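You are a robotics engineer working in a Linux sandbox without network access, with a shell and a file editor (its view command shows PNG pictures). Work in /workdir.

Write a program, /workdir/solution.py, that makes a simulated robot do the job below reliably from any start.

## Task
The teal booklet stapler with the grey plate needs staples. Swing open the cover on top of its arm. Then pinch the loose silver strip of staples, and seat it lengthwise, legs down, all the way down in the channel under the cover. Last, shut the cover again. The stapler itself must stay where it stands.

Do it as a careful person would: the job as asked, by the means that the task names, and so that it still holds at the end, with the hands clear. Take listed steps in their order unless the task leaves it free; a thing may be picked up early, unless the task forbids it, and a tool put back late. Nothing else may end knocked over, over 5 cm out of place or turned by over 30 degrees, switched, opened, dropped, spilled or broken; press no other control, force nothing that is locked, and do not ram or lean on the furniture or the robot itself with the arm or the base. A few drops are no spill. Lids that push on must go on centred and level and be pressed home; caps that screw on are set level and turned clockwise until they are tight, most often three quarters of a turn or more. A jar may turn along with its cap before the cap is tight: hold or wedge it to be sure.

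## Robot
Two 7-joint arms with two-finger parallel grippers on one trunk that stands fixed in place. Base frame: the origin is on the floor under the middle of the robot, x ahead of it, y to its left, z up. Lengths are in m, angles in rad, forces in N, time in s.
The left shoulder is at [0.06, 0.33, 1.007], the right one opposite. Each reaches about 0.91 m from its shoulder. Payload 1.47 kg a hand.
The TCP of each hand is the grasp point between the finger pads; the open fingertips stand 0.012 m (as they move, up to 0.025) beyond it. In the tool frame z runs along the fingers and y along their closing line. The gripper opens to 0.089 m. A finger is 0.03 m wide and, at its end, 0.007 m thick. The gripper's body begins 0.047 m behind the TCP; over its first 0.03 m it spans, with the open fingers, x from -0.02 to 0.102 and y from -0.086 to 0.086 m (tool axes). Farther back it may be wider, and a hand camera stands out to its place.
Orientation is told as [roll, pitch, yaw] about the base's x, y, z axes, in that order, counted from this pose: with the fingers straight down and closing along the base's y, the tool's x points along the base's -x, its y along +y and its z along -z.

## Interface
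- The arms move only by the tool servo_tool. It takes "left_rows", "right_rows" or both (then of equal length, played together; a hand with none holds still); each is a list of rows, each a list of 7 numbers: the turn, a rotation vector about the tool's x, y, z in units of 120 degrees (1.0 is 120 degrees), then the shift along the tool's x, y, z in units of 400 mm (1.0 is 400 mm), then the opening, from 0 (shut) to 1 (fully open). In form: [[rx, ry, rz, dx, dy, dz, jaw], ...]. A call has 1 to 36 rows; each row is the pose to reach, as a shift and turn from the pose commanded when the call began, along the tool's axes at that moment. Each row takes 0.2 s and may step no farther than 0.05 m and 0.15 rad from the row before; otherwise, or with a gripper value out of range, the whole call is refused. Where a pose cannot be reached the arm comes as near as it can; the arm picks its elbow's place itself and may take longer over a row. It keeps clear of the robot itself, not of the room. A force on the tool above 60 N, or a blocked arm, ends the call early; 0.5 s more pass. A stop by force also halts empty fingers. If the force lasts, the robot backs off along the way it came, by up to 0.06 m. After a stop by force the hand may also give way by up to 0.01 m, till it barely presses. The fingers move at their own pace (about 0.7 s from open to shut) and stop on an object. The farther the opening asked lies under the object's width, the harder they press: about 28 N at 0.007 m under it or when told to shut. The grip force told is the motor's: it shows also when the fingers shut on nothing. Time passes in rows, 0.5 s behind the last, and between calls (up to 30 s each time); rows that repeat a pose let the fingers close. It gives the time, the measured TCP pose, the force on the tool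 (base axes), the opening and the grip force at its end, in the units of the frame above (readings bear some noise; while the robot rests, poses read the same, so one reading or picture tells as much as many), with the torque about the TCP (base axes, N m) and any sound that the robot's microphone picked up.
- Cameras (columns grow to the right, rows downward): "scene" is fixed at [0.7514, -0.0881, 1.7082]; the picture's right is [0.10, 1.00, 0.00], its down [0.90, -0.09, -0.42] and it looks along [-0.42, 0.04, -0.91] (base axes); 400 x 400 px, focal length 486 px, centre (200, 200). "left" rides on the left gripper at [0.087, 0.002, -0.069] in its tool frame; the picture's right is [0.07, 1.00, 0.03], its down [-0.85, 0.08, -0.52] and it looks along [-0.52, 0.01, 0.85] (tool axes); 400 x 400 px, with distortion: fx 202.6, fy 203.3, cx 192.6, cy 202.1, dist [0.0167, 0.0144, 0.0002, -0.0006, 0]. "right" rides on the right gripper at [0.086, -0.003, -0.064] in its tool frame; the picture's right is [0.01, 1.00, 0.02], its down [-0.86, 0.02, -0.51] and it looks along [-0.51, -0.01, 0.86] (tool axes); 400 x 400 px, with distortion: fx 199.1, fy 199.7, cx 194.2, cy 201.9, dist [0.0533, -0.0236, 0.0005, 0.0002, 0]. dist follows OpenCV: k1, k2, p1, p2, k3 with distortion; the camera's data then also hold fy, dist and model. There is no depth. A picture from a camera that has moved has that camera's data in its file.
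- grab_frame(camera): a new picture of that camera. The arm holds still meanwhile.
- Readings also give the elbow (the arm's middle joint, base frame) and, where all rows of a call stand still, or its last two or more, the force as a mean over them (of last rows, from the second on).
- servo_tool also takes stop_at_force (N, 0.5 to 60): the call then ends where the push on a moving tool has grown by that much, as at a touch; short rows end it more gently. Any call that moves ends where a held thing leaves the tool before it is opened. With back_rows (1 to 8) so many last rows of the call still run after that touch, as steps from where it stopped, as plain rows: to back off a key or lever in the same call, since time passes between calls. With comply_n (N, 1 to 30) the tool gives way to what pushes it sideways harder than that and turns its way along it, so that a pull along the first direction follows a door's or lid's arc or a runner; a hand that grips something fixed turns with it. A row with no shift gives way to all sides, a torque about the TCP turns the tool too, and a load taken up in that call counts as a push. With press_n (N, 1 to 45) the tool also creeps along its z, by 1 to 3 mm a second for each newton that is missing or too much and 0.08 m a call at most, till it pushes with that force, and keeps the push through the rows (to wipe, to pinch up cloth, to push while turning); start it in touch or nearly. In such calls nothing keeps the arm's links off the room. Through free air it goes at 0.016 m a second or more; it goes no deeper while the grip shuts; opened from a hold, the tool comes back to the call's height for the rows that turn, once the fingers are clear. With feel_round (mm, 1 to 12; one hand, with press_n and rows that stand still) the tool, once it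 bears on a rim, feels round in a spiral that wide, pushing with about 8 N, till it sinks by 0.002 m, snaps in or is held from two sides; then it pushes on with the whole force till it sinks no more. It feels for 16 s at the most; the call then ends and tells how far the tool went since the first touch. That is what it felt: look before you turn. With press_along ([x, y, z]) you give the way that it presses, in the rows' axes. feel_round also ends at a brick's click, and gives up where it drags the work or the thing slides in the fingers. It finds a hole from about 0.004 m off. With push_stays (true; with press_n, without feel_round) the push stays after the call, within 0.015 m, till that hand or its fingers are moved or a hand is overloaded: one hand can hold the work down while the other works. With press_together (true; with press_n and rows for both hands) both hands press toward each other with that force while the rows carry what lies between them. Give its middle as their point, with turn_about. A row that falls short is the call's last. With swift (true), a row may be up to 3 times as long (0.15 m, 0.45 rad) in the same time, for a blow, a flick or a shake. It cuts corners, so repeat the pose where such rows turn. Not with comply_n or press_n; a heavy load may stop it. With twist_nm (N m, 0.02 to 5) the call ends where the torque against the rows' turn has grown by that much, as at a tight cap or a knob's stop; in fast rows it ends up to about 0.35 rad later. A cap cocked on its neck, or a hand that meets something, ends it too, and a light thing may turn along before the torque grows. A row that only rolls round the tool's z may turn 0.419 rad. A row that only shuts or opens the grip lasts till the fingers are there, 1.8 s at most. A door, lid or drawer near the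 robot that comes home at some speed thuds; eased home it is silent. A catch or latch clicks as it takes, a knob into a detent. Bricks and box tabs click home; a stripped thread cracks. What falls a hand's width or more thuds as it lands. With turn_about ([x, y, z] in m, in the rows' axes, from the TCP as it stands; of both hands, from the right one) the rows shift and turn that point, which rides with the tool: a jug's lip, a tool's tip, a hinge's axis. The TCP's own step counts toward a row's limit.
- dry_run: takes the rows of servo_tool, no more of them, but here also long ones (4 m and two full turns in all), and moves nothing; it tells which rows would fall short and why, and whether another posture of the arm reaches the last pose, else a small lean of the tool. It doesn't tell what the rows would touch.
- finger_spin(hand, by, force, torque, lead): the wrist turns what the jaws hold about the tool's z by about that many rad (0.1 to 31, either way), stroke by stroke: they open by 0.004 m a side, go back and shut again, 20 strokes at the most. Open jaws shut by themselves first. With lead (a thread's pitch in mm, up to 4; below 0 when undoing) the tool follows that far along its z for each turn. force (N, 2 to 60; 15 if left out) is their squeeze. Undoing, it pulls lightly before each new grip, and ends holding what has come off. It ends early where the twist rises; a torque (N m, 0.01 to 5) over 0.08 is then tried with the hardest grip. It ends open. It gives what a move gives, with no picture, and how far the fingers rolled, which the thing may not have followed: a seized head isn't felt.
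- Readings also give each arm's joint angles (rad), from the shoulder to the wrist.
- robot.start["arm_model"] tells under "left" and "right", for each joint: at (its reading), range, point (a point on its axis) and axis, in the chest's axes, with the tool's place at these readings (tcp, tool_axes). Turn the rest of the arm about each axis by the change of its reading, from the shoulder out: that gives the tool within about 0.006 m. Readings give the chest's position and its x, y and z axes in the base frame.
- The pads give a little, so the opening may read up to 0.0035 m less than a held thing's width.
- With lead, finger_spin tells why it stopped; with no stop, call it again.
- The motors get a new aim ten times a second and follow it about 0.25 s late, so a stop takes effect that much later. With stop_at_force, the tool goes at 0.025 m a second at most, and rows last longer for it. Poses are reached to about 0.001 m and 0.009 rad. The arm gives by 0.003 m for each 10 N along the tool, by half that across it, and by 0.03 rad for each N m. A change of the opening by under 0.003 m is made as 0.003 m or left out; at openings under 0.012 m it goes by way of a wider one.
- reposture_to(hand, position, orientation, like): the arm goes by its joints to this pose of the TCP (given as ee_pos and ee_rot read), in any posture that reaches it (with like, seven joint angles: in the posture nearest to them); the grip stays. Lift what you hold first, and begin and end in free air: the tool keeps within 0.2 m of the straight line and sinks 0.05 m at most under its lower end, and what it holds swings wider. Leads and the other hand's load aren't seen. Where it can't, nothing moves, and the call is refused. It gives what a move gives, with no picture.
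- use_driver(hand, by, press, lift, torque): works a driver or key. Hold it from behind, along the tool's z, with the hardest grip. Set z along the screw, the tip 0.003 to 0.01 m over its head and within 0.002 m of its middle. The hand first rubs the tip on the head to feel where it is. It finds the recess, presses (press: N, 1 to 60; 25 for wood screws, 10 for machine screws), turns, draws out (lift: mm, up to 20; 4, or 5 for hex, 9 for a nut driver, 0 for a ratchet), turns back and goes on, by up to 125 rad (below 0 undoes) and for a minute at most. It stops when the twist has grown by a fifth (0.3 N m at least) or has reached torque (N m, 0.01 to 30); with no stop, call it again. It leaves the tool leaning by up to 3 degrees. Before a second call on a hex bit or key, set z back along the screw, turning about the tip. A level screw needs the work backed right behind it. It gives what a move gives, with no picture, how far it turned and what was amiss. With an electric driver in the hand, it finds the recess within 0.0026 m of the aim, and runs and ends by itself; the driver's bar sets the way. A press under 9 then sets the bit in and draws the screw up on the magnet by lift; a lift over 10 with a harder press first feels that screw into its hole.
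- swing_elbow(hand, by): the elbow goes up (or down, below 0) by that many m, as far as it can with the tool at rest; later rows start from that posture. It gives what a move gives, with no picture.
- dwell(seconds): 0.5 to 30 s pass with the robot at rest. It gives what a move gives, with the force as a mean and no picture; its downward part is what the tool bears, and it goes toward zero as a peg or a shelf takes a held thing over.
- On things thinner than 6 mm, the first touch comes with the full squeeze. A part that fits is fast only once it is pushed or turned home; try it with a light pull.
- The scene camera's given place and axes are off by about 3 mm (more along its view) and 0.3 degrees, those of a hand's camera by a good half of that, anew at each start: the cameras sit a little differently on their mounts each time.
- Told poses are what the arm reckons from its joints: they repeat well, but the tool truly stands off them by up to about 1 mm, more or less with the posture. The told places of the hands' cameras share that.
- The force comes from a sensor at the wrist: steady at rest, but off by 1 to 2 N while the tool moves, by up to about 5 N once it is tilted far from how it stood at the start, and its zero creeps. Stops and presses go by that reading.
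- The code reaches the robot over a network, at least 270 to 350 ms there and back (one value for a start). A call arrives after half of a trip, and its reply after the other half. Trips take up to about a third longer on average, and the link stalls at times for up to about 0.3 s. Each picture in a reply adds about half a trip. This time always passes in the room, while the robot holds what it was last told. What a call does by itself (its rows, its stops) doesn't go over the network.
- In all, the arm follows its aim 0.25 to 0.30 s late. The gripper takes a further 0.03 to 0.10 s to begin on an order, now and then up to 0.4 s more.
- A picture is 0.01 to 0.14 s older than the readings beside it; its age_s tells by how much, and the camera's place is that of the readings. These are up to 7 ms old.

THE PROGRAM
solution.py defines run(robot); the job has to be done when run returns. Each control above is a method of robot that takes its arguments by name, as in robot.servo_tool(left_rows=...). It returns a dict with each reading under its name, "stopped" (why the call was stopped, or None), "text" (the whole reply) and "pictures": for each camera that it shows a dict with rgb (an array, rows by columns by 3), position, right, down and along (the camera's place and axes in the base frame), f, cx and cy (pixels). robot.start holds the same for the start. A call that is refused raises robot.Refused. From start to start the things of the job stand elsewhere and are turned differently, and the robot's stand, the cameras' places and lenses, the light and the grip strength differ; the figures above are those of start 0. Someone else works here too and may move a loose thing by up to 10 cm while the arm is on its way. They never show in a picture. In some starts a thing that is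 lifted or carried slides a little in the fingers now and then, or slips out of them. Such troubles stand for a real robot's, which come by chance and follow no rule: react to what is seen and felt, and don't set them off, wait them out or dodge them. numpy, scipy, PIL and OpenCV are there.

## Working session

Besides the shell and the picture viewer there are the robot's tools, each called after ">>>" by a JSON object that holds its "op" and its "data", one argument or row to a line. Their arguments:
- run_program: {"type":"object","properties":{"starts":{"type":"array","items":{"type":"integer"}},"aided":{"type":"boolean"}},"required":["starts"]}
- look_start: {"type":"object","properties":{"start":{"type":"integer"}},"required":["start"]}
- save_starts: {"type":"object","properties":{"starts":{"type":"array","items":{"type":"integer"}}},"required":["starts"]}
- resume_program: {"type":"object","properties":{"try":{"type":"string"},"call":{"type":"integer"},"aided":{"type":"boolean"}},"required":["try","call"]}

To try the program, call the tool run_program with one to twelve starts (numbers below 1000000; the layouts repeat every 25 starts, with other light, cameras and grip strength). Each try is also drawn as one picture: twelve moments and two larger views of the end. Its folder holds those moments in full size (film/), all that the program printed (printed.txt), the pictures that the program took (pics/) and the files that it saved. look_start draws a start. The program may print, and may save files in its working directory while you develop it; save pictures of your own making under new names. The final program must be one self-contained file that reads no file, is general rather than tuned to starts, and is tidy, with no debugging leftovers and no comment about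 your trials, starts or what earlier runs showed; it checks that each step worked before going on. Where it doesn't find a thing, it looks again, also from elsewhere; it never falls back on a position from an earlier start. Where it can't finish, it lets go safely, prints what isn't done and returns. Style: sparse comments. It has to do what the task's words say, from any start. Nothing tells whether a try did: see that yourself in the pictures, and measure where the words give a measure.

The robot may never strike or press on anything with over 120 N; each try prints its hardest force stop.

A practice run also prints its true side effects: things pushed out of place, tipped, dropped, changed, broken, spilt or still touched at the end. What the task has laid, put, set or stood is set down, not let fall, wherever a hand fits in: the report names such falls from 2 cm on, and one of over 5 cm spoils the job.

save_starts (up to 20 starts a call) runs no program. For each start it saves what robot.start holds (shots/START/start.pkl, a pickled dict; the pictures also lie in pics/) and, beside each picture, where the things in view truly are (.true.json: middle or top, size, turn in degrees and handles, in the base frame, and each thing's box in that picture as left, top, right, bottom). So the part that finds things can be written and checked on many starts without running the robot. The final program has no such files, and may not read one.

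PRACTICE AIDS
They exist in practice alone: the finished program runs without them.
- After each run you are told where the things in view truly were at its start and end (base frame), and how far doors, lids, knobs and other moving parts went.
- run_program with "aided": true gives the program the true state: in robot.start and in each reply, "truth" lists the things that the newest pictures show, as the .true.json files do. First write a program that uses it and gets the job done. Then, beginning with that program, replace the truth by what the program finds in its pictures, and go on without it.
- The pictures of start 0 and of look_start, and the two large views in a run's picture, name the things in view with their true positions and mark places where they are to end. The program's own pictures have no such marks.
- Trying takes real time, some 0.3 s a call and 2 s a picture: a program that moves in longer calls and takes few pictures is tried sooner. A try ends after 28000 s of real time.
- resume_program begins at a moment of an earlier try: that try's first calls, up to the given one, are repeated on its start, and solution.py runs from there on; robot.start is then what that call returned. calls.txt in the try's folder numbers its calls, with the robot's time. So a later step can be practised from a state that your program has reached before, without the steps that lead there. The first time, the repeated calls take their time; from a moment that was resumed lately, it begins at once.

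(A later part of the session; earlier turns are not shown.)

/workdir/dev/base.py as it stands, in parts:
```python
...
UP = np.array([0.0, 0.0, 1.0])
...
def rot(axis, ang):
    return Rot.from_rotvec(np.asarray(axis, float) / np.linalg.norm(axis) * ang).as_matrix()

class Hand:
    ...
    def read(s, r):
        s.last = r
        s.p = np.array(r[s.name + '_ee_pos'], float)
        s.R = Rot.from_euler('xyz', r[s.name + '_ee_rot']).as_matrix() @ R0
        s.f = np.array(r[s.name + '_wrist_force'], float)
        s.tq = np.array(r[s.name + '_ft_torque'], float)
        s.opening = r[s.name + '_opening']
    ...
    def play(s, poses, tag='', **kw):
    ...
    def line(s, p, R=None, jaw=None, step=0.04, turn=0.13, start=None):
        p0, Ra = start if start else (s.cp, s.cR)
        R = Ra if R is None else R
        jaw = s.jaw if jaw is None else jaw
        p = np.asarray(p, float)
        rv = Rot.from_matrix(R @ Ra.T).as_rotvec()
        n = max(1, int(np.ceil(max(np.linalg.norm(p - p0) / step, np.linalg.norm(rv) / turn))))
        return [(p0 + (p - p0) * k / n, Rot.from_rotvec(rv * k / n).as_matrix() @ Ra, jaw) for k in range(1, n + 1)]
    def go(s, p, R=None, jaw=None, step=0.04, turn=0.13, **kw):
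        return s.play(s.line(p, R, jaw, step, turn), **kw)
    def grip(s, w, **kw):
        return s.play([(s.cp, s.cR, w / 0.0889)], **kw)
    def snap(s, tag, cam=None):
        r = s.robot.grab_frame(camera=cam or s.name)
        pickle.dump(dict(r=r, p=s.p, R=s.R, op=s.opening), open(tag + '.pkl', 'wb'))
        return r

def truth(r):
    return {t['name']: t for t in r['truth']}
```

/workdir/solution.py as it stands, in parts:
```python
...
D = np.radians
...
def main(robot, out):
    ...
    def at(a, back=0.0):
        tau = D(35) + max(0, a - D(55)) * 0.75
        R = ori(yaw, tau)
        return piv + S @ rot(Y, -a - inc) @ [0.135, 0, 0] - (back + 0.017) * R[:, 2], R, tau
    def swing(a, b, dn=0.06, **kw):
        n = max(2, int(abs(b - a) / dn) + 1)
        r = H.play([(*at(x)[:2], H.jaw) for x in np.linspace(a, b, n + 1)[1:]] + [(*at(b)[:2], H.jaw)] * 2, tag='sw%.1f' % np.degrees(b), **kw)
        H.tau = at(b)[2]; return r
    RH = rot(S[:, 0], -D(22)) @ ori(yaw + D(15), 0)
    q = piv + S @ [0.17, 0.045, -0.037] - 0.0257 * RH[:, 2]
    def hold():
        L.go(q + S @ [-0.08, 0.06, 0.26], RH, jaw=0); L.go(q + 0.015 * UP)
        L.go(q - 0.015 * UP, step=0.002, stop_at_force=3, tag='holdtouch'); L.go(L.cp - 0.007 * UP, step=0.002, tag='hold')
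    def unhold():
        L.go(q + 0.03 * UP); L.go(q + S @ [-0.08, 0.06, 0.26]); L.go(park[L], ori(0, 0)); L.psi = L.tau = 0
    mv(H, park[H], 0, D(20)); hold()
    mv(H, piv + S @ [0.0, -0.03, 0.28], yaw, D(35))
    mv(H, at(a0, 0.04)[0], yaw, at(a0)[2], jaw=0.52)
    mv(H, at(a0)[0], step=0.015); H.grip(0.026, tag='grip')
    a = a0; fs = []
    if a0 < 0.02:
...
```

>>> {"op": "run_program", "data": {
  "starts": [3,28,53,4,9,2,5,11],
  "aided": true
}}

```text
start 3: the program ran to its end; ended at 143 s after 77 calls; force stops 0; side effects: none; picture: runs/033_start3/film.png
truly, at the start (base frame, m): stapler cover middle [0.502, 0.011, 0.869], turned to -0.0 degrees (shut 0.0, open 100.0); strip of staples middle [0.465, 0.22, 0.808], turned 164.0 degrees; stapler magazine top [0.511, 0.012, 0.852], turned 93.0 degrees; stapler arm middle [0.511, 0.012, 0.851], turned to -0.0 degrees (shut 0.0, open 11.0); tumbler middle [0.555, -0.251, 0.851], turned 178.0 degrees
truly, at the end (base frame, m): stapler cover middle [0.402, 0.007, 0.928], turned to 95.0 degrees (shut 0.0, open 100.0); strip of staples middle [0.457, 0.009, 0.844], turned 180.0 degrees; stapler magazine top [0.512, 0.012, 0.852], turned 93.0 degrees; stapler arm middle [0.512, 0.012, 0.851], turned to -0.0 degrees (shut 0.0, open 11.0); booklet stapler middle [0.543, 0.014, 0.836], turned 93.0 degrees; tumbler middle [0.555, -0.251, 0.851], turned 178.0 degrees; tag punch middle [0.763, -0.137, 0.83], turned -75.0 degrees; pencil middle [0.806, 0.156, 0.808], turned -15.0 degrees; pencil middle [0.833, 0.119, 0.808], turned -15.0 degrees; pencil middle [0.786, 0.223, 0.808], turned -3.0 degrees; treat pouch middle [0.716, 0.348, 0.809]
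truly, parts that move: stapler cover turns from 0 (shut) to 100 (open) degrees: -0 at the start, -0 to 95 on the way, 95 at the end; stapler arm turns from 0 (shut) to 11 (open) degrees: -0 at the start, -0 to -0 on the way, -0 at the end; embosser lever turns from 0 (shut) to 20 (open) degrees: -0 at the start, -0 to -0 on the way, -0 at the end; tag punch lever turns from 0 (shut) to 22 (open) degrees: -0 at the start, -0 to -0 on the way, -0 at the end
hold [-2.9  1.2 10.6] catch [-3.4, -5.4, 0.2] hinge [1.4 2.1 2.4]
cross [[98, 88, 110, 98], [98, 88, 110, 110], [98, 88, 110, 110]]
109 83 [72, 58, 47, 35, 30] 30

start 28: the program ran to its end; ended at 152 s after 77 calls; force stops 0; side effects: none; picture: runs/033_start28/film.png
truly, at the start (base frame, m): stapler cover middle [0.502, 0.011, 0.869], turned to -0.0 degrees (shut 0.0, open 100.0); strip of staples middle [0.465, 0.22, 0.808], turned 164.0 degrees; stapler magazine top [0.511, 0.012, 0.852], turned 93.0 degrees; stapler arm middle [0.511, 0.012, 0.851], turned to -0.0 degrees (shut 0.0, open 11.0)
truly, at the end (base frame, m): stapler cover middle [0.401, 0.006, 0.927], turned to 95.5 degrees (shut 0.0, open 100.0); strip of staples middle [0.525, 0.014, 0.858], turned -180.0 degrees; stapler magazine top [0.511, 0.012, 0.852], turned 93.0 degrees; stapler arm middle [0.511, 0.012, 0.851], turned to -0.0 degrees (shut 0.0, open 11.0); booklet stapler middle [0.542, 0.013, 0.836], turned 93.0 degrees; tumbler middle [0.555, -0.251, 0.851], turned 178.0 degrees; tag punch middle [0.763, -0.137, 0.83], turned -75.0 degrees; pencil middle [0.806, 0.156, 0.808], turned -15.0 degrees; pencil middle [0.833, 0.119, 0.808], turned -15.0 degrees; seal embosser middle [0.791, -0.284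, 0.83], turned -55.0 degrees
truly, parts that move: stapler cover turns from 0 (shut) to 100 (open) degrees: -0 at the start, -0 to 95.5 on the way, 95.5 at the end; stapler arm turns from 0 (shut) to 11 (open) degrees: -0 at the start, -0 to -0 on the way, -0 at the end; embosser lever turns from 0 (shut) to 20 (open) degrees: -0 at the start, -0 to -0 on the way, -0 at the end; tag punch lever turns from 0 (shut) to 22 (open) degrees: -0 at the start, -0 to -0 on the way, -0 at the end
hold [-6.2  2.2 11.8] catch [-5.2, -7.4, -2.0] hinge [ 3.5 -1.9  4. ]
cross [[109, 106, 112, 112], [108, 107, 112, 112], [108, 105, 112, 112]]
105 99 [99, 99, 99, 99, 99] 99

start 53: the program ran to its end; ended at 149 s after 78 calls; force stops 0; side effects: none; picture: runs/033_start53/film.png
truly, at the start (base frame, m): stapler cover middle [0.502, 0.011, 0.869], turned to -0.0 degrees (shut 0.0, open 100.0); strip of staples middle [0.465, 0.22, 0.808], turned 164.0 degrees; stapler magazine top [0.511, 0.012, 0.852], turned 93.0 degrees; stapler arm middle [0.511, 0.012, 0.851], turned to -0.0 degrees (shut 0.0, open 11.0); tumbler middle [0.555, -0.251, 0.851], turned 178.0 degrees; booklet stapler middle [0.542, 0.013, 0.836], turned 93.0 degrees
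truly, at the end (base frame, m): stapler cover middle [0.403, 0.005, 0.928], turned to 94.9 degrees (shut 0.0, open 100.0); strip of staples middle [0.529, 0.012, 0.858], turned -177.0 degrees; stapler magazine top [0.512, 0.011, 0.852], turned 93.0 degrees; stapler arm middle [0.512, 0.011, 0.851], turned to -0.0 degrees (shut 0.0, open 11.0); booklet stapler middle [0.543, 0.012, 0.836], turned 93.0 degrees; tumbler middle [0.555, -0.251, 0.851], turned 178.0 degrees; tag punch middle [0.763, -0.137, 0.83], turned -75.0 degrees
truly, parts that move: stapler cover turns from 0 (shut) to 100 (open) degrees: -0 at the start, -0 to 94.9 on the way, 94.9 at the end; stapler arm turns from 0 (shut) to 11 (open) degrees: -0 at the start, -0 to -0 on the way, -0 at the end; embosser lever turns from 0 (shut) to 20 (open) degrees: -0 at the start, -0 to -0 on the way, -0 at the end; tag punch lever turns from 0 (shut) to 22 (open) degrees: -0 at the start, -0 to -0 on the way, -0 at the end
hold [-4.9  2.4 10.8] catch [-1.5, -3.3, -8.8, 0.2] hinge [ 0.5 -1.5  5.5]
cross [[108, 107, 111, 111], [107, 106, 112, 112], [107, 107, 112, 112]]
108 102 [102, 102, 102, 102, 102] 102

start 4: the program ran to its end; ended at 155 s after 83 calls; force stops 0; side effects: none; picture: runs/033_start4/film.png
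truly, at the start (base frame, m): stapler cover middle [0.579, -0.121, 0.873], turned to -0.0 degrees (shut 0.0, open 100.0); strip of staples middle [0.656, 0.19, 0.812], turned -148.0 degrees; stapler magazine top [0.588, -0.121, 0.857], turned 88.0 degrees; stapler arm middle [0.588, -0.121, 0.856], turned to -0.0 degrees (shut 0.0, open 11.0); bottle of craft paint middle [0.582, 0.064, 0.86], turned 105.0 degrees; booklet stapler middle [0.619, -0.122, 0.84], turned 88.0 degrees
truly, at the end (base frame, m): stapler cover middle [0.48, -0.118, 0.931], turned to 97.9 degrees (shut 0.0, open 100.0); strip of staples middle [0.612, -0.121, 0.877], turned -92.0 degrees; stapler magazine top [0.594, -0.122, 0.857], turned 88.0 degrees; stapler arm middle [0.594, -0.122, 0.856], turned to -0.0 degrees (shut 0.0, open 11.0); booklet stapler middle [0.625, -0.124, 0.84], turned 88.0 degrees; bottle of craft paint middle [0.582, 0.064, 0.86], turned 105.0 degrees; pencil middle [0.864, -0.04, 0.813], turned -8.0 degrees; pencil middle [0.832, 0.048, 0.813], turned 22.0 degrees; tag punch lever middle [0.875, -0.275, 0.87], turned to -0.0 degrees (shut 0.0, open 22.0); tag punch middle [0.841, -0.289, 0.834], turned -67.0 degrees; treat pouch middle [0.845, 0.164, 0.814]
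truly, parts that move: stapler cover turns from 0 (shut) to 100 (open) degrees: -0 at the start, -0 to 97.9 on the way, 97.9 at the end; stapler arm turns from 0 (shut) to 11 (open) degrees: -0 at the start, -0 to -0 on the way, -0 at the end; tag punch lever turns from 0 (shut) to 22 (open) degrees: -0 at the start, -0 to -0 on the way, -0 at the end; embosser lever turns from 0 (shut) to 20 (open) degrees: -0 at the start, -0 to -0 on the way, -0 at the end; postal scale tare button slides from 0 (shut) to 2 (open) mm: -0 at the start, -0 to -0 on the way, -0 at the end
hold [-1.7  0.9  7.4] catch [-6.0, -9.6, -12.6, 1.0] hinge [-3.9  0.   2.5]
moved 0.012
cross [[108, 108, 107, 99], [107, 107, 108, 108], [108, 108, 108, 108]]
107 107 [107, 107, 107, 107, 107] 107

start 9: the program ran to its end; ended at 160 s after 85 calls; force stops 0; side effects: none; picture: runs/033_start9/film.png
truly, at the start (base frame, m): stapler cover middle [0.575, 0.037, 0.868], turned to -0.0 degrees (shut 0.0, open 100.0); strip of staples middle [0.664, 0.309, 0.807], turned -22.0 degrees; stapler magazine top [0.585, 0.035, 0.851], turned 83.0 degrees; bottle of hardener middle [0.525, 0.199, 0.883], turned -50.0 degrees; stapler arm middle [0.585, 0.035, 0.851], turned to -0.0 degrees (shut 0.0, open 11.0)
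truly, at the end (base frame, m): stapler cover middle [0.477, 0.049, 0.928], turned to 92.5 degrees (shut 0.0, open 100.0); strip of staples middle [0.602, 0.033, 0.859], turned -10.0 degrees; stapler magazine top [0.582, 0.036, 0.851], turned 83.0 degrees; stapler arm middle [0.582, 0.036, 0.851], turned to -0.0 degrees (shut 0.0, open 11.0); booklet stapler middle [0.613, 0.032, 0.835], turned 83.0 degrees; bottle of hardener middle [0.525, 0.199, 0.883], turned -50.0 degrees; pencil middle [0.858, 0.134, 0.807], turned -15.0 degrees; pencil middle [0.863, 0.212, 0.807], turned 5.0 degrees; pencil middle [0.841, 0.251, 0.807], turned -1.0 degrees; treat pouch middle [0.776, 0.339, 0.809]
truly, parts that move: stapler cover turns from 0 (shut) to 100 (open) degrees: -0 at the start, -0 to 92.5 on the way, 92.5 at the end; stapler arm turns from 0 (shut) to 11 (open) degrees: -0 at the start, -0 to -0 on the way, -0 at the end; embosser lever turns from 0 (shut) to 20 (open) degrees: -0 at the start, -0 to -0 on the way, -0 at the end; tag punch lever turns from 0 (shut) to 22 (open) degrees: -0 at the start, -0 to -0 on the way, -0 at the end; postal scale tare button slides from 0 (shut) to 2 (open) mm: -0 at the start, -0 to -0 on the way, -0 at the end
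hold [-3.   2.   9.5] catch [-2.1, -9.2, -8.9, -11.6, -13.0, -15.4, -16.5, -17.8, -19.2, -20.2, -7.2] hinge [ 8.8  0.1 -2.7]
cross [[108, 106, 112, 112], [104, 104, 112, 112], [108, 108, 112, 112]]
110 106 [106, 106, 106, 106, 106] 106

start 2: the program ran to its end; ended at 145 s after 74 calls; force stops 0; side effects: none; picture: runs/033_start2/film.png
truly, at the start (base frame, m): stapler cover middle [0.574, -0.035, 0.883], turned to 17.4 degrees (shut 0.0, open 100.0); strip of staples middle [0.562, 0.23, 0.8], turned -40.0 degrees; stapler magazine top [0.592, -0.032, 0.844], turned 98.0 degrees; stapler arm middle [0.592, -0.032, 0.843], turned to -0.0 degrees (shut 0.0, open 11.0); bottle of craft paint middle [0.64, -0.235, 0.847], turned -174.0 degrees
truly, at the end (base frame, m): stapler cover middle [0.483, -0.046, 0.919], turned to 95.9 degrees (shut 0.0, open 100.0); strip of staples middle [0.538, -0.038, 0.836], turned 4.0 degrees; stapler magazine top [0.593, -0.032, 0.844], turned 97.0 degrees; stapler arm middle [0.593, -0.032, 0.843], turned to -0.0 degrees (shut 0.0, open 11.0); booklet stapler middle [0.623, -0.028, 0.828], turned 97.0 degrees; bottle of craft paint middle [0.64, -0.235, 0.847], turned -174.0 degrees; tag punch lever middle [0.836, -0.13, 0.857], turned to -0.0 degrees (shut 0.0, open 22.0); tag punch middle [0.803, -0.149, 0.822], turned -59.0 degrees; pencil middle [0.83, 0.102, 0.8], turned -9.0 degrees; pencil middle [0.857, 0.146, 0.8], turned 6.0 degrees; pencil middle [0.815, 0.197, 0.8], turned -8.0 degrees; seal embosser middle [0.852, -0.353, 0.822], turned -83.0 degrees; gift tag middle [0.98, -0.218, 0.797], turned -133.0 degrees
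truly, parts that move: stapler cover turns from 0 (shut) to 100 (open) degrees: 17.4 at the start, 17.1 to 95.9 on the way, 95.9 at the end; stapler arm turns from 0 (shut) to 11 (open) degrees: -0 at the start, -0 to -0 on the way, -0 at the end; tag punch lever turns from 0 (shut) to 22 (open) degrees: -0 at the start, -0 to -0 on the way, -0 at the end; postal scale tare button slides from 0 (shut) to 2 (open) mm: -0 at the start, -0 to -0 on the way, -0 at the end
hold [-1.6  0.4  7.7] catch [] hinge [1.9 0.6 2.2]
cross [[107, 88, 110, 110], [97, 96, 110, 110], [99, 99, 109, 109]]
109 89 [68, 29, 29, 29, 29] 29

start 5: the program ran to its end; ended at 186 s after 93 calls; force stops 0; side effects: none; picture: runs/033_start5/film.png
truly, at the start (base frame, m): stapler cover middle [0.627, -0.083, 0.858], turned to -0.0 degrees (shut 0.0, open 100.0); strip of staples middle [0.606, 0.124, 0.797], turned -11.0 degrees; stapler magazine top [0.637, -0.084, 0.841], turned 84.0 degrees; bottle of craft paint middle [0.576, -0.266, 0.844], turned -79.0 degrees; stapler arm middle [0.637, -0.084, 0.841], turned to -0.0 degrees (shut 0.0, open 11.0)
truly, at the end (base frame, m): stapler cover middle [0.52, -0.072, 0.92], turned to 84.2 degrees (shut 0.0, open 100.0); strip of staples middle [0.559, -0.074, 0.834], turned -7.0 degrees; stapler magazine top [0.614, -0.083, 0.841], turned 84.0 degrees; stapler arm middle [0.614, -0.083, 0.841], turned to -0.0 degrees (shut 0.0, open 11.0); booklet stapler middle [0.645, -0.086, 0.825], turned 84.0 degrees; bottle of craft paint middle [0.576, -0.266, 0.844], turned -79.0 degrees; treat pouch middle [0.838, 0.183, 0.799]; pencil middle [0.92, 0.086, 0.797], turned -7.0 degrees
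truly, parts that move: stapler cover turns from 0 (shut) to 100 (open) degrees: -0 at the start, -0 to 85 on the way, 84.2 at the end; stapler arm turns from 0 (shut) to 11 (open) degrees: -0 at the start, -0 to -0 on the way, -0 at the end; postal scale tare button slides from 0 (shut) to 2 (open) mm: -0 at the start, -0 to -0 on the way, -0 at the end; tag punch lever turns from 0 (shut) to 22 (open) degrees: -0 at the start, -0 to -0 on the way, -0 at the end
hold [-0.5  0.4 -0.6] catch [-3.9, -8.0, -10.0, -10.0, -10.5, -11.4, -12.9, -13.3, -14.0, -14.4, -14.8, -15.6, -16.2, 2.8] hinge [-1.5 -1.  10.2]
moved 0.012
cross [[108, 88, 111, 111], [98, 88, 111, 111], [99, 88, 111, 111]]
107 75 [64, 57, 49, 41, 34] 29

start 11: the program ran to its end; ended at 160 s after 79 calls; force stops 0; side effects: none; picture: runs/033_start11/film.png
truly, at the start (base frame, m): stapler cover middle [0.58, -0.014, 0.864], turned to -0.0 degrees (shut 0.0, open 100.0); strip of staples middle [0.526, 0.299, 0.803], turned -11.0 degrees; stapler magazine top [0.589, -0.011, 0.848], turned 110.0 degrees; stapler arm middle [0.589, -0.011, 0.847], turned to -0.0 degrees (shut 0.0, open 11.0)
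truly, at the end (base frame, m): stapler cover middle [0.486, -0.045, 0.923], turned to 94.3 degrees (shut 0.0, open 100.0); strip of staples middle [0.604, -0.003, 0.854], turned 18.0 degrees; stapler magazine top [0.589, -0.01, 0.848], turned 109.0 degrees; stapler arm middle [0.589, -0.01, 0.847], turned to -0.0 degrees (shut 0.0, open 11.0); booklet stapler middle [0.618, 0.0, 0.831], turned 109.0 degrees; tag punch middle [0.821, -0.129, 0.825], turned -85.0 degrees; pencil middle [0.879, 0.095, 0.804], turned 16.0 degrees; pencil middle [0.899, 0.146, 0.804], turned 22.0 degrees; pencil middle [0.869, 0.22, 0.804], turned -11.0 degrees; treat pouch middle [0.794, 0.324, 0.805]
truly, parts that move: stapler cover turns from 0 (shut) to 100 (open) degrees: -0 at the start, -0 to 94.3 on the way, 94.3 at the end; stapler arm turns from 0 (shut) to 11 (open) degrees: -0 at the start, -0 to -0 on the way, -0 at the end; tag punch lever turns from 0 (shut) to 22 (open) degrees: -0 at the start, -0 to -0 on the way, -0 at the end; embosser lever turns from 0 (shut) to 20 (open) degrees: -0 at the start, -0 to -0 on the way, -0 at the end; postal scale tare button slides from 0 (shut) to 2 (open) mm: -0 at the start, -0 to -0 on the way, -0 at the end
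hold [-4.7  2.9  8.8] catch [-1.0, -4.4, -3.5, -5.4, -2.2] hinge [1.8 2.7 5.7]
cross [[108, 89, 112, 112], [106, 98, 112, 112], [107, 99, 111, 112]]
108 102 [102, 102, 102, 102, 102] 102
```

```bash
cd /workdir && grep -n grab runs/033_start3/calls.txt | tr '\n' ' '; cat > dev/res.py <<'E'

RB = np.diag([1.0, -1.0, -1.0]); D = np.radians
def ori(psi, tau): return rot(UP, psi) @ rot(Y, -tau) @ RB
def run(robot):
    L, H = Hand(robot, 'left'), Hand(robot, 'right'); L.jaw = 0.008 / 0.0889
    L.log = lambda r, tag='': print(tag, np.round(Q.T @ (L.p + 0.0255 * L.R[:, 2] - piv) * 1000, 1), np.round(Q.T @ L.f, 1), L.opening, end=' ') if tag else None
    H.log = lambda r, tag='': print(tag, H.f, end=' ') if tag else None
    T = truth(L.snap('c'))
    c = T['stapler cover']; piv = np.array(c['pivot']); yaw = D((T.get('stapler magazine') or T['booklet stapler'])['yaw'] - 90); a0 = D(c['now'])
    S = rot(UP, yaw); inc = D(11); Q = S @ rot(Y, -inc); R = ori(yaw, inc)
    def pos(r):
        t = truth(r).get('strip of staples'); return t and int(np.round(Q.T @ (t['centre'] - piv) * 1000)[0])
    dry = lambda: pos(robot.dry_run(left_rows=[[0, 0, 0, 0, 0, 0, 0.5]]))
    def watch(r, n=4): print(pos(r), [dry() for k in range(n)])
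    tip = lambda x, z: piv + Q @ [x, 0, z] - 0.0255 * R[:, 2]
    def at(a, back=0.0):
        R = ori(yaw, D(35) + max(0, a - D(55)) * 0.75)
        return piv + S @ rot(Y, -a - inc) @ [0.135, 0, 0] - (back + 0.017) * R[:, 2], R
    def swing(a, b, dn=0.06, **kw):
        n = max(2, int(abs(b - a) / dn) + 1)
        return H.play([(*at(x), H.jaw) for x in np.linspace(a, b, n + 1)[1:]] + [(*at(b), H.jaw)] * 2, tag='sw%.1f' % np.degrees(b), **kw)
E
cat > dev/ex18.py <<'E'
    L.go(tip(0.11, 0.01), R)
    R = rot(Q[:, 2], D(90)) @ R
    L.go(tip(0.11, 0.002), R)
    L.go(tip(0.11, -0.02), step=0.001, stop_at_force=2); L.snap('d')
    p = L.cp.copy(); X = Q[:, 0]
    L.grip(0.045)
    for step in (0.001, 0.004, 0.012):
        res = []
        for k in range(5):
            L.go(p - 0.022 * X, step=0.01); L.go(p - 0.004 * X); a = pos(robot.dwell(seconds=1.5))
            r = L.play(L.line(p + 0.018 * X, step=step) + [(p + 0.012 * X, R, L.jaw), (p + 0.005 * X, R, L.jaw)])
            res.append((a, pos(r), pos(robot.dwell(seconds=1))))
        print(step, res)
    for k in range(5):
        if dry() > 108: break
        L.play(L.line(p + 0.018 * X, step=0.004) + [(p + 0.012 * X, R, L.jaw), (p + 0.005 * X, R, L.jaw)]); robot.dwell(seconds=1)
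    watch(L.go(L.cp + 0.03 * UP), 2)
    L.go(piv + S @ [0.14, 0.16, 0.1], ori(yaw - D(60), D(25))); watch(L.snap('e'), 1)
    H.go(at(a0, 0.04)[0] + 0.1 * UP, at(a0)[1], jaw=0.55); H.go(*at(a0, 0.04)); H.go(*at(a0)); watch(H.grip(0.029), 2)
    watch(swing(a0, D(60)), 1); watch(swing(D(60), D(20)), 1); watch(H.grip(0.05), 1)
E
cat dev/base.py dev/res.py dev/ex18.py > solution.py
```

```text
3:3 8.1 s grab_frame 4:4 8.6 s grab_frame 26:26 56.9 s grab_frame 28:28 59.2 s grab_frame 30:30 60.9 s grab_frame 35:35 68.6 s grab_frame 39:39 73.6 s grab_frame 43:43 81.5 s grab_frame 66:66 115.7 s grab_frame 77:77 143.0 s grab_frame 
```

>>> {"op": "resume_program", "data": {
  "try": "033_start3",
  "call": 39,
  "aided": true
}}

```text
start 3: the program ran to its end; ended at 279 s after 114 calls; force stops 0; side effects: the hand isn't clear of stapler cover; picture: runs/034_start3/film.png
truly, at the start (base frame, m): stapler cover middle [0.502, 0.011, 0.869], turned to -0.0 degrees (shut 0.0, open 100.0); strip of staples middle [0.465, 0.22, 0.808], turned 164.0 degrees; stapler magazine top [0.511, 0.012, 0.852], turned 93.0 degrees; stapler arm middle [0.511, 0.012, 0.851], turned to -0.0 degrees (shut 0.0, open 11.0); tumbler middle [0.555, -0.251, 0.851], turned 178.0 degrees
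truly, at the end (base frame, m): stapler cover middle [0.494, 0.013, 0.895], turned to 20.5 degrees (shut 0.0, open 100.0); strip of staples middle [0.467, 0.012, 0.856], turned -87.0 degrees; stapler magazine top [0.514, 0.014, 0.852], turned 93.0 degrees; stapler arm middle [0.514, 0.014, 0.851], turned to -0.0 degrees (shut 0.0, open 11.0); booklet stapler middle [0.545, 0.015, 0.836], turned 93.0 degrees; treat pouch middle [0.716, 0.348, 0.809]; pencil middle [0.786, 0.223, 0.808], turned -3.0 degrees; tumbler middle [0.555, -0.251, 0.851], turned 178.0 degrees; pencil middle [0.806, 0.156, 0.808], turned -15.0 degrees; tag punch middle [0.763, -0.137, 0.83], turned -75.0 degrees; pencil middle [0.833, 0.119, 0.808], turned -15.0 degrees; small parcel middle [0.721, 0.478, 0.837], turned 6.0 degrees; treat pouch middle [0.86, 0.364, 0.809]
truly, parts that move: stapler cover turns from 0 (shut) to 100 (open) degrees: -0 at the start, -0 to 94.8 on the way, 20.5 at the end; stapler arm turns from 0 (shut) to 11 (open) degrees: -0 at the start, -0 to -0 on the way, -0 at the end; embosser lever turns from 0 (shut) to 20 (open) degrees: -0 at the start, -0 to -0 on the way, -0 at the end; tag punch lever turns from 0 (shut) to 22 (open) degrees: -0 at the start, -0 to -0 on the way, -0 at the end; postal scale tare button slides from 0 (shut) to 2 (open) mm: -0 at the start, -0 to -0 on the way, -0 at the end
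0.001 [(78, 43, 43), (43, 43, 43), (43, 43, 43), (43, 43, 43), (43, 43, 43)]
0.004 [(43, 43, 43), (43, 43, 43), (43, 43, 43), (43, 43, 43), (43, 43, 43)]
0.012 [(43, 43, 43), (43, 43, 43), (43, 43, 43), (43, 43, 43), (43, 43, 43)]
43 [43, 43]
43 [43]
40 [40, 40]
sw60.0 [ 0.4 -0.3  0.8] 40 [40]
sw20.0 [-0.1  1.8  0.4] 42 [42]
42 [42]
```

```bash
cd /workdir && sed -i 's/    L.grip(0.045)/    L.grip(0.036); L.go(p - 0.01 * Q[:, 2], step=0.001, stop_at_force=2, tag="rim"); p = L.cp + 0.0015 * Q[:, 2]/' dev/ex18.py; cat dev/base.py dev/res.py dev/ex18.py > solution.py
```

```text
(no output)
```

>>> {"op": "resume_program", "data": {
  "try": "033_start3",
  "call": 39,
  "aided": true
}}

```text
start 3: the program ran to its end; ended at 281 s after 115 calls; force stops 0; side effects: the hand isn't clear of stapler cover; picture: runs/035_start3/film.png
truly, at the start (base frame, m): stapler cover middle [0.502, 0.011, 0.869], turned to -0.0 degrees (shut 0.0, open 100.0); strip of staples middle [0.465, 0.22, 0.808], turned 164.0 degrees; stapler magazine top [0.511, 0.012, 0.852], turned 93.0 degrees; stapler arm middle [0.511, 0.012, 0.851], turned to -0.0 degrees (shut 0.0, open 11.0); tumbler middle [0.555, -0.251, 0.851], turned 178.0 degrees
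truly, at the end (base frame, m): stapler cover middle [0.493, 0.012, 0.894], turned to 20.3 degrees (shut 0.0, open 100.0); strip of staples middle [0.466, 0.01, 0.856], turned -87.0 degrees; stapler magazine top [0.513, 0.013, 0.852], turned 93.0 degrees; stapler arm middle [0.513, 0.013, 0.851], turned to -0.0 degrees (shut 0.0, open 11.0); booklet stapler middle [0.544, 0.015, 0.836], turned 93.0 degrees; treat pouch middle [0.716, 0.348, 0.809]; pencil middle [0.786, 0.223, 0.808], turned -3.0 degrees; tumbler middle [0.555, -0.251, 0.851], turned 178.0 degrees; pencil middle [0.806, 0.156, 0.808], turned -15.0 degrees; tag punch middle [0.763, -0.137, 0.83], turned -75.0 degrees; pencil middle [0.833, 0.119, 0.808], turned -15.0 degrees; small parcel middle [0.721, 0.478, 0.837], turned 6.0 degrees; treat pouch middle [0.86, 0.364, 0.809]
truly, parts that move: stapler cover turns from 0 (shut) to 100 (open) degrees: -0 at the start, -0 to 95.9 on the way, 20.3 at the end; stapler arm turns from 0 (shut) to 11 (open) degrees: -0 at the start, -0 to -0 on the way, -0 at the end; tag punch lever turns from 0 (shut) to 22 (open) degrees: -0 at the start, -0 to -0 on the way, -0 at the end; embosser lever turns from 0 (shut) to 20 (open) degrees: -0 at the start, -0 to -0 on the way, -0 at the end
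rim [110.3   0.7  -7.7] [0.2 0.3 0.9] 0.036 0.001 [(94, 103, 103), (94, 103, 103), (94, 103, 104), (94, 103, 103), (94, 104, 104)]
0.004 [(94, 103, 103), (94, 103, 103), (94, 103, 103), (94, 103, 104), (94, 103, 103)]
0.012 [(94, 103, 103), (94, 103, 103), (95, 103, 104), (94, 104, 104), (94, 103, 103)]
60 [45, 45]
45 [45]
40 [40, 40]
sw60.0 [0.9 0.4 1. ] 40 [40]
sw20.0 [ 0.1 -0.1 -0.5] 41 [41]
41 [41]
```

```bash
cd /workdir && cat > dev/ex19.py <<'E'
    L.go(tip(0.11, 0.01), R)
    R = rot(Q[:, 2], D(90)) @ R
    L.go(tip(0.11, 0.002), R)
    L.go(tip(0.11, -0.02), step=0.001, stop_at_force=2); L.snap('d')
    p = L.cp.copy(); X = Q[:, 0]
    L.grip(0.036); L.go(p - 0.01 * Q[:, 2], step=0.001, stop_at_force=2); p0 = L.cp.copy()
    for dz in (0.0015, 0.0035):
        p = p0 + dz * Q[:, 2]
        for mode, t in (('up', 0), ('up', 3), ('down', 0), ('down', 10)):
            res = []
            for k in range(4):
                L.go(p + (0.0 if mode == 'up' else 0.024) * X, step=0.004); L.go(p + 0.012 * X, step=0.004)
                if t: robot.dwell(seconds=t)
                a = dry(); b = pos(L.go(p, step=0.004 if k < 2 else 0.012)); res.append((a, b, pos(robot.dwell(seconds=2))))
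                if res[-1][2] > a - 5: L.go(p - 0.02 * X, step=0.004)
            print(dz, mode, t, res)
    for k in range(8):
        L.go(p + 0.012 * X, step=0.004); a = dry(); L.go(p, step=0.004)
        if dry() > a - 3: break
    watch(L.go(L.cp + 0.03 * UP), 2)
    L.go(piv + S @ [0.14, 0.16, 0.1], ori(yaw - D(60), D(25))); watch(L.snap('e'), 1)
    H.go(at(a0, 0.04)[0] + 0.1 * UP, at(a0)[1], jaw=0.55); H.go(*at(a0, 0.04)); H.go(*at(a0)); watch(H.grip(0.029), 2)
    watch(swing(a0, D(60)), 1); watch(swing(D(60), D(20)), 1); watch(H.grip(0.05), 1)
E
cat dev/base.py dev/res.py dev/ex19.py > solution.py
```

```text
(no output)
```

>>> {"op": "resume_program", "data": {
  "try": "033_start3",
  "call": 39,
  "aided": true
}}

```text
start 3: the program ran to its end; ended at 518 s after 240 calls; force stops 0; side effects: the hand isn't clear of stapler cover; picture: runs/036_start3/film.png
truly, at the start (base frame, m): stapler cover middle [0.502, 0.011, 0.869], turned to -0.0 degrees (shut 0.0, open 100.0); strip of staples middle [0.465, 0.22, 0.808], turned 164.0 degrees; stapler magazine top [0.511, 0.012, 0.852], turned 93.0 degrees; stapler arm middle [0.511, 0.012, 0.851], turned to -0.0 degrees (shut 0.0, open 11.0); tumbler middle [0.555, -0.251, 0.851], turned 178.0 degrees
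truly, at the end (base frame, m): stapler cover middle [0.492, 0.012, 0.895], turned to 20.7 degrees (shut 0.0, open 100.0); strip of staples middle [0.463, 0.009, 0.859], turned -87.0 degrees; stapler magazine top [0.513, 0.013, 0.852], turned 93.0 degrees; stapler arm middle [0.513, 0.013, 0.851], turned to -0.0 degrees (shut 0.0, open 11.0); booklet stapler middle [0.544, 0.015, 0.836], turned 93.0 degrees; treat pouch middle [0.716, 0.348, 0.809]; pencil middle [0.786, 0.223, 0.808], turned -3.0 degrees; tumbler middle [0.555, -0.251, 0.851], turned 178.0 degrees; pencil middle [0.806, 0.156, 0.808], turned -15.0 degrees; tag punch middle [0.763, -0.137, 0.83], turned -75.0 degrees; pencil middle [0.833, 0.119, 0.808], turned -15.0 degrees; small parcel middle [0.721, 0.478, 0.837], turned 6.0 degrees; treat pouch middle [0.86, 0.364, 0.809]
truly, parts that move: stapler cover turns from 0 (shut) to 100 (open) degrees: -0 at the start, -0 to 97.4 on the way, 20.7 at the end; stapler arm turns from 0 (shut) to 11 (open) degrees: -0 at the start, -0 to -0 on the way, -0 at the end; tag punch lever turns from 0 (shut) to 22 (open) degrees: -0 at the start, -0 to -0 on the way, -0 at the end; embosser lever turns from 0 (shut) to 20 (open) degrees: -0 at the start, -0 to -0 on the way, -0 at the end
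0.0015 up 0 [(110, 110, 110), (110, 110, 110), (110, 110, 110), (110, 99, 99)]
0.0015 up 3 [(110, 110, 110), (110, 110, 110), (110, 99, 99), (110, 98, 98)]
0.0015 down 0 [(123, 102, 99), (111, 98, 98), (110, 99, 98), (123, 100, 99)]
0.0015 down 10 [(110, 98, 99), (111, 98, 98), (123, 106, 99), (122, 105, 99)]
0.0035 up 0 [(103, 95, 96), (108, 96, 96), (107, 95, 95), (108, 95, 95)]
0.0035 up 3 [(107, 107, 107), (108, 95, 95), (108, 95, 96), (107, 95, 95)]
0.0035 down 0 [(108, 95, 95), (107, 96, 96), (107, 96, 96), (108, 95, 95)]
0.0035 down 10 [(108, 95, 96), (107, 95, 95), (107, 107, 107), (107, 96, 96)]
51 [37, 37]
37 [37]
37 [37, 37]
sw60.0 [2.  1.1 2.5] 37 [37]
sw20.0 [-0.7  0.  -1.6] 38 [38]
38 [38]
```

```bash
cd /workdir && python - <<'E'
s=open('dev/ex19.py').read()
a=s.index("    for dz in"); b=s.index("    for k in range(8)")
s=s[:a]+"    p = p0 + 0.0012 * Q[:, 2]\n"+s[b:]
s=s.replace("    H.go(at(a0, 0.04)[0]","""    RH = rot(S[:, 0], -D(22)) @ ori(yaw + D(15), 0)
    q = piv + S @ [0.17, 0.05, -0.037] - 0.0257 * RH[:, 2]
    L.go(q + S @ [0, 0.06, 0.1], RH, jaw=0); L.go(q + 0.015 * UP)
    watch(L.go(q - 0.015 * UP, step=0.002, stop_at_force=3), 1); watch(L.go(L.cp - 0.012 * UP, step=0.002, tag='hold'), 1)
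    H.go(at(a0, 0.04)[0]""")
open('dev/ex20.py','w').write(s)
E
cat dev/base.py dev/res.py dev/ex20.py > solution.py
```

```text
(no output)
```

>>> {"op": "resume_program", "data": {
  "try": "033_start3",
  "call": 39,
  "aided": true
}}

```text
start 3: the program ran to its end; ended at 127 s after 35 calls; force stops 0; side effects: stapler is still touched; picture: runs/037_start3/film.png
truly, at the start (base frame, m): stapler cover middle [0.502, 0.011, 0.869], turned to -0.0 degrees (shut 0.0, open 100.0); strip of staples middle [0.465, 0.22, 0.808], turned 164.0 degrees; stapler magazine top [0.511, 0.012, 0.852], turned 93.0 degrees; stapler arm middle [0.511, 0.012, 0.851], turned to -0.0 degrees (shut 0.0, open 11.0); tumbler middle [0.555, -0.251, 0.851], turned 178.0 degrees
truly, at the end (base frame, m): stapler cover middle [0.492, 0.012, 0.895], turned to 20.4 degrees (shut 0.0, open 100.0); strip of staples middle [0.466, 0.012, 0.856], turned -87.0 degrees; stapler magazine top [0.513, 0.013, 0.852], turned 93.0 degrees; booklet stapler middle [0.544, 0.014, 0.836], turned 93.0 degrees; stapler arm middle [0.513, 0.013, 0.851], turned to -0.0 degrees (shut 0.0, open 11.0); pencil middle [0.806, 0.156, 0.808], turned -15.0 degrees; pencil middle [0.786, 0.223, 0.808], turned -3.0 degrees; pencil middle [0.833, 0.119, 0.808], turned -15.0 degrees; tag punch middle [0.763, -0.137, 0.83], turned -75.0 degrees; tumbler middle [0.555, -0.251, 0.851], turned 178.0 degrees; treat pouch middle [0.716, 0.348, 0.809]; treat pouch middle [0.86, 0.364, 0.809]; small parcel middle [0.721, 0.478, 0.837], turned 6.0 degrees
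truly, parts that move: stapler cover turns from 0 (shut) to 100 (open) degrees: -0 at the start, -0 to 95 on the way, 20.4 at the end; stapler arm turns from 0 (shut) to 11 (open) degrees: -0 at the start, -0 to -0 on the way, -0 at the end; tag punch lever turns from 0 (shut) to 22 (open) degrees: -0 at the start, -0 to -0 on the way, -0 at the end; embosser lever turns from 0 (shut) to 20 (open) degrees: -0 at the start, -0 to -0 on the way, -0 at the end
111 [111, 111]
111 [111]
40 [40]
hold [163.3  48.6 -66.9] [-1.   1.3 15.9] 0.0 40 [40]
40 [40, 40]
sw60.0 [ 0.9 -2.2 -0.4] 40 [40]
sw20.0 [-1.8 -3.   0. ] 41 [41]
41 [41]
```

```bash
cd /workdir && python - <<'E'
s=open('dev/ex19.py').read()
a=s.index("    for dz in"); b=s.index("    for k in range(8)")
s=s[:a]+"    p = p0 + 0.0012 * Q[:, 2]\n"+s[b:]
s=s[:s.index("    H.go(at(a0, 0.04)[0]")]+"""    RH = ori(yaw, D(20))
    push = lambda a: piv + S @ rot(Y, -a - inc) @ [0.135, 0, 0.007] - RH @ [0.015, 0, 0.0257]
    H.go(push(a0 + D(15)) + 0.1 * UP, RH, jaw=0); H.go(push(a0 + D(15))); H.go(push(a0 + D(5)))
    for k in range(12):
        r = H.go(push(a0 + D(4 - k)), step=0.0004); print(truth(r)['stapler cover']['now'], pos(r), end='; ')
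    for k in range(6):
        r = H.go(push(a0 + D(-18 - 10 * k)), step=0.002); print(truth(r)['stapler cover']['now'], pos(r), end='; ')
"""
open('dev/ex20.py','w').write(s)
E
cat dev/base.py dev/res.py dev/ex20.py > solution.py
```

```text
(no output)
```

>>> {"op": "resume_program", "data": {
  "try": "033_start3",
  "call": 39,
  "aided": true
}}

```text
start 3: the program ran to its end; ended at 146 s after 38 calls; force stops 0; side effects: the hand isn't clear of stapler cover; picture: runs/038_start3/film.png
truly, at the start (base frame, m): stapler cover middle [0.502, 0.011, 0.869], turned to -0.0 degrees (shut 0.0, open 100.0); strip of staples middle [0.465, 0.22, 0.808], turned 164.0 degrees; stapler magazine top [0.511, 0.012, 0.852], turned 93.0 degrees; stapler arm middle [0.511, 0.012, 0.851], turned to -0.0 degrees (shut 0.0, open 11.0); tumbler middle [0.555, -0.251, 0.851], turned 178.0 degrees
truly, at the end (base frame, m): stapler cover middle [0.486, 0.011, 0.902], turned to 27.2 degrees (shut 0.0, open 100.0); strip of staples middle [0.468, 0.012, 0.857], turned -78.0 degrees; stapler magazine top [0.512, 0.012, 0.852], turned 93.0 degrees; stapler arm middle [0.512, 0.012, 0.851], turned to -0.0 degrees (shut 0.0, open 11.0); booklet stapler middle [0.543, 0.014, 0.836], turned 93.0 degrees; treat pouch middle [0.716, 0.348, 0.809]; pencil middle [0.786, 0.223, 0.808], turned -3.0 degrees; pencil middle [0.806, 0.156, 0.808], turned -15.0 degrees; tumbler middle [0.555, -0.251, 0.851], turned 178.0 degrees; pencil middle [0.833, 0.119, 0.808], turned -15.0 degrees; tag punch middle [0.763, -0.137, 0.83], turned -75.0 degrees; small parcel middle [0.721, 0.478, 0.837], turned 6.0 degrees; treat pouch middle [0.86, 0.364, 0.809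]
truly, parts that move: stapler cover turns from 0 (shut) to 100 (open) degrees: -0 at the start, -0 to 94.8 on the way, 27.2 at the end; stapler arm turns from 0 (shut) to 11 (open) degrees: -0 at the start, -0 to -0 on the way, -0 at the end; tag punch lever turns from 0 (shut) to 22 (open) degrees: -0 at the start, -0 to -0 on the way, -0 at the end; embosser lever turns from 0 (shut) to 20 (open) degrees: -0 at the start, -0 to -0 on the way, -0 at the end
111 [111, 111]
111 [111]
94.8 111; 94.8 111; 94.8 111; 94.8 111; 94.4 97; 93.7 43; 92.5 43; 91.4 43; 90.4 43; 89.5 43; 88.6 43; 87.7 43; 76.5 43; 67.0 43; 57.0 43; 46.9 43; 37.2 43; 27.2 43;
```

```bash
cd /workdir && cat > dev/ex21.py <<'E'
    L.go(tip(0.105, 0.01), R)
    R = rot(Q[:, 2], D(90)) @ R
    L.go(tip(0.105, 0.002), R)
    L.go(tip(0.105, -0.02), step=0.001, stop_at_force=2); L.snap('d')
    L.grip(0.036); L.go(L.cp - 0.01 * Q[:, 2], step=0.001, stop_at_force=2); p0 = L.cp.copy()
    ap = piv + S @ [0.013, 0, -0.013]
    for dl in (0, 0.5, 1, 2, 3, 5, 7, 2, 0):
        G = rot(S[:, 1], D(dl))
        r = L.go(ap + G @ (p0 - ap) - (0.006 + 0.0008 * dl if dl else 0.002) * Q[:, 2], G @ R, step=0.001, tag='at')
        print(truth(r).get('stapler arm', {}).get('now'), end=' ')
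        for k in range(3):
            L.grip(0.0145); r = L.grip(0.05); print([pos(r), dry(), dry(), pos(robot.dwell(seconds=3))], end=' ')
        print()
E
cat dev/base.py dev/res.py dev/ex21.py > solution.py
```

```text
(no output)
```

>>> {"op": "resume_program", "data": {
  "try": "033_start3",
  "call": 39,
  "aided": true
}}

```text
start 3: the program ran to its end; ended at 318 s after 151 calls; force stops 0; side effects: none; picture: runs/039_start3/film.png
truly, at the start (base frame, m): stapler cover middle [0.502, 0.011, 0.869], turned to -0.0 degrees (shut 0.0, open 100.0); strip of staples middle [0.465, 0.22, 0.808], turned 164.0 degrees; stapler magazine top [0.511, 0.012, 0.852], turned 93.0 degrees; stapler arm middle [0.511, 0.012, 0.851], turned to -0.0 degrees (shut 0.0, open 11.0); tumbler middle [0.555, -0.251, 0.851], turned 178.0 degrees
truly, at the end (base frame, m): stapler cover middle [0.372, -0.003, 0.927], turned to 97.3 degrees (shut 0.0, open 100.0); strip of staples middle [0.564, 0.009, 0.82], turned -75.0 degrees; stapler magazine top [0.484, 0.004, 0.852], turned 93.0 degrees; stapler arm middle [0.484, 0.004, 0.851], turned to -0.0 degrees (shut 0.0, open 11.0); booklet stapler middle [0.515, 0.006, 0.836], turned 93.0 degrees; tumbler middle [0.555, -0.251, 0.851], turned 178.0 degrees; tag punch middle [0.763, -0.137, 0.83], turned -75.0 degrees; tag punch lever middle [0.8, -0.127, 0.865], turned to -0.0 degrees (shut 0.0, open 22.0); pencil middle [0.806, 0.156, 0.808], turned -15.0 degrees; pencil middle [0.833, 0.119, 0.808], turned -15.0 degrees; pencil middle [0.786, 0.223, 0.808], turned -3.0 degrees; treat pouch middle [0.716, 0.348, 0.809]; embosser lever middle [0.813, -0.269, 0.9], turned to -0.0 degrees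 (shut 0.0, open 20.0); seal embosser middle [0.791, -0.284, 0.83], turned -55.0 degrees
truly, parts that move: stapler cover turns from 0 (shut) to 100 (open) degrees: -0 at the start, -0 to 97.3 on the way, 97.3 at the end; stapler arm turns from 0 (shut) to 11 (open) degrees: -0 at the start, -0 to 1.2 on the way, -0 at the end; tag punch lever turns from 0 (shut) to 22 (open) degrees: -0 at the start, -0 to -0 on the way, -0 at the end; embosser lever turns from 0 (shut) to 20 (open) degrees: -0 at the start, -0 to -0 on the way, -0 at the end
at [105.8  -0.1  -7.9] [-0.9  1.4  4. ] 0.036 -0.0 [87, 87, 87, 87] [87, 87, 87, 87] [87, 87, 87, 87] 
at [106.8  -0.6  -9.9] [0.  0.6 7.7] 0.0499 -0.0 [89, 89, 89, 89] [89, 89, 89, 89] [89, 89, 89, 89] 
at [107.7  -1.3 -11. ] [0.9 0.3 7.7] 0.0504 -0.0 [91, 91, 91, 91] [91, 91, 91, 91] [91, 91, 91, 91] 
at [110.4  -1.5 -11.1] [ 2.1 -0.2 10.8] 0.0508 -0.0 [95, 96, 96, 96] [95, 95, 96, 96] [95, 95, 96, 96] 
at [113.9  -1.6 -10.6] [ 4.4  1.3 13.6] 0.0512 0.4 [98, 98, 98, 98] [98, 98, 98, 98] [98, 98, 98, 98] 
at [108.   -0.7 -23.8] [ 1.4 -0.3  3.8] 0.0524 -0.0 [112, 112, 112, 112] [118, 118, 118, None] [125, 125, 125, 125] 
at [110.3  -2.1 -24.9] [ 3.1 -1.1  6.8] 0.0504 -0.0 [120, 120, 120, 120] [None, 125, 125, 125] [None, 129, 129, 129] 
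at [106.3  -0.2 -17.9] [1.3 0.3 2.2] 0.0516 -0.0 [121, None, 121, 121] [126, 126, 126, 126] [None, None, None, None] 
at [106.1  -0.   -9.5] [1.1 0.9 1.8] 0.0512 -0.0 [None, None, None, None] [130, 130, 130, 130] [130, 130, 130, 130]
```

```bash
cd /workdir && cat > dev/ex22.py <<'E'
    L.jaw = 1
    L.go(L.cp + 0.03 * UP)
    L.go(piv + S @ [0.14, 0.16, 0.1], ori(yaw - D(60), D(25))); watch(L.snap('e'), 1)
    H.go(at(a0, 0.04)[0] + 0.1 * UP, at(a0)[1], jaw=0.55); H.go(*at(a0, 0.04)); H.go(*at(a0)); watch(H.grip(0.029), 2)
    a = a0
    for b in (30, 10, 6, 4, 2, 0, -2):
        r = swing(a, D(b)); a = D(b); print(truth(r)['stapler cover']['now'], 'click' in r['text'], end=' '); watch(r, 12)
    watch(H.grip(0.05), 12); watch(H.go(*at(0, 0.04)), 12)
E
cat dev/base.py dev/res.py dev/ex22.py > solution.py
```

```text
(no output)
```

>>> {"op": "resume_program", "data": {
  "try": "033_start28",
  "call": 77,
  "aided": true
}}

```text
start 28: the program ran to its end; ended at 226 s after 128 calls; force stops 0; side effects: none; picture: runs/040_start28/film.png
truly, at the start (base frame, m): stapler cover middle [0.502, 0.011, 0.869], turned to -0.0 degrees (shut 0.0, open 100.0); strip of staples middle [0.465, 0.22, 0.808], turned 164.0 degrees; stapler magazine top [0.511, 0.012, 0.852], turned 93.0 degrees; stapler arm middle [0.511, 0.012, 0.851], turned to -0.0 degrees (shut 0.0, open 11.0)
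truly, at the end (base frame, m): stapler cover middle [0.503, 0.01, 0.869], turned to -0.0 degrees (shut 0.0, open 100.0); strip of staples middle [77.769, 27.05, -99.992], turned -179.0 degrees; stapler magazine top [0.513, 0.011, 0.852], turned 93.0 degrees; stapler arm middle [0.513, 0.011, 0.851], turned to -0.0 degrees (shut 0.0, open 11.0); booklet stapler middle [0.544, 0.013, 0.836], turned 93.0 degrees; treat pouch middle [0.716, 0.348, 0.809]; pencil middle [0.786, 0.223, 0.808], turned -3.0 degrees; tumbler middle [0.555, -0.251, 0.851], turned 178.0 degrees; pencil middle [0.806, 0.156, 0.808], turned -15.0 degrees; tag punch middle [0.763, -0.137, 0.83], turned -75.0 degrees; tag punch lever middle [0.8, -0.127, 0.865], turned to -0.0 degrees (shut 0.0, open 22.0); pencil middle [0.833, 0.119, 0.808], turned -15.0 degrees; small parcel middle [0.721, 0.478, 0.837], turned 6.0 degrees; treat pouch middle [0.86, 0.364, 0.809]; seal embosser middle [0.791, -0.284, 0.83], turned -55.0 degrees
truly, parts that move: stapler cover turns from 0 (shut) to 100 (open) degrees: -0 at the start, -0 to 95.5 on the way, -0 at the end; stapler arm turns from 0 (shut) to 11 (open) degrees: -0 at the start, -0 to -0 on the way, -0 at the end; embosser lever turns from 0 (shut) to 20 (open) degrees: -0 at the start, -0 to -0 on the way, -0 at the end; tag punch lever turns from 0 (shut) to 22 (open) degrees: -0 at the start, -0 to -0 on the way, -0 at the end; postal scale tare button slides from 0 (shut) to 2 (open) mm: -0 at the start, -0 to -0 on the way, -0 at the end
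99 [99]
99 [99, 99]
sw30.0 [-2.2 -0.5  0.6] 29.7 False 99 [99, 99, 99, 99, 99, 99, 99, 99, 99, 99, 99, 99]
sw10.0 [-1.9 -0.4  0.6] 9.7 False 99 [99, 99, 99, 99, 99, 99, 99, 99, 99, 99, 99, 99]
sw6.0 [-1.7 -0.7  0.4] 6.2 False 99 [99, 99, 99, 99, 99, 99, 99, 99, 99, 99, 99, 100]
sw4.0 [-2.3 -1.   0. ] 4.3 False 100 [100, 100, 100, 100, 100, 100, 100, 100, 100, 100, 100, 100]
sw2.0 [-2.9 -1.7  0.9] 2.4 False 100 [100, 100, 100, 100, 100, 100, 100, 100, 100, 100, 100, 100]
sw0.0 [-5.2 -1.9  3.7] 1.7 False 100 [100, 100, 100, 100, 100, 100, 100, 100, 100, 100, 100, 100]
sw-2.0 [-4.1 -3.5  5.6] -0.0 True 100 [100, 100, 100, 100, 100, 100, 100, 100, 100, 100, 100, 100]
100 [57966, 57966, 57966, 57966, 57966, 57966, 57966, 57966, 57966, 57966, 57966, 57966]
57966 [57966, 57966, 57966, 57966, 57966, 57966, 57966, 57966, 57966, 57966, 57966, 57966]
```

```bash
cd /workdir && cat > dev/ex23.py <<'E'
    import os
    rng = np.random.default_rng(int.from_bytes(os.urandom(4), 'big'))
    R = ori(yaw + rng.normal() * 0.005, inc)
    L.go(tip(0.113, -0.002), R)
    L.go(tip(0.113, -0.02), step=0.001, stop_at_force=2, tag='rim')
    z = (Q.T @ (L.p + 0.0255 * L.R[:, 2] - piv))[2]
    op = 0.026 / 0.0889
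    def lean(x, z, t):
        G = ori(yaw, inc - D(t)); return piv + Q @ [x, 0, z] - G @ [0.015, 0, 0.0255], G
    r = L.play([(tip(0.095, z + 0.002), R, op), (*lean(0.065, z, 5), 0), (*lean(0.053, z - 0.0065, 10), 0), (*lean(0.053, z - 0.0065, 10), 0)], tag='rel')
    print(pos(r), truth(r)['stapler cover']['now'])
    if pos(r) > 70:
        L.go(*lean(0.08, z - 0.0065, 0), step=0.004)
        for k in range(8):
            a = pos(L.go(*lean(0.089, z - 0.0065, 0), step=0.004)); b = pos(L.go(*lean(0.077, z - 0.0065, 0), step=0.004)); print(a, b, end='; ')
            if b > a - 3: break
        L.snap('k')
        watch(L.go(L.cp + 0.03 * UP), 2)
E
cat dev/base.py dev/res.py dev/ex23.py > solution.py
```

```text
(no output)
```

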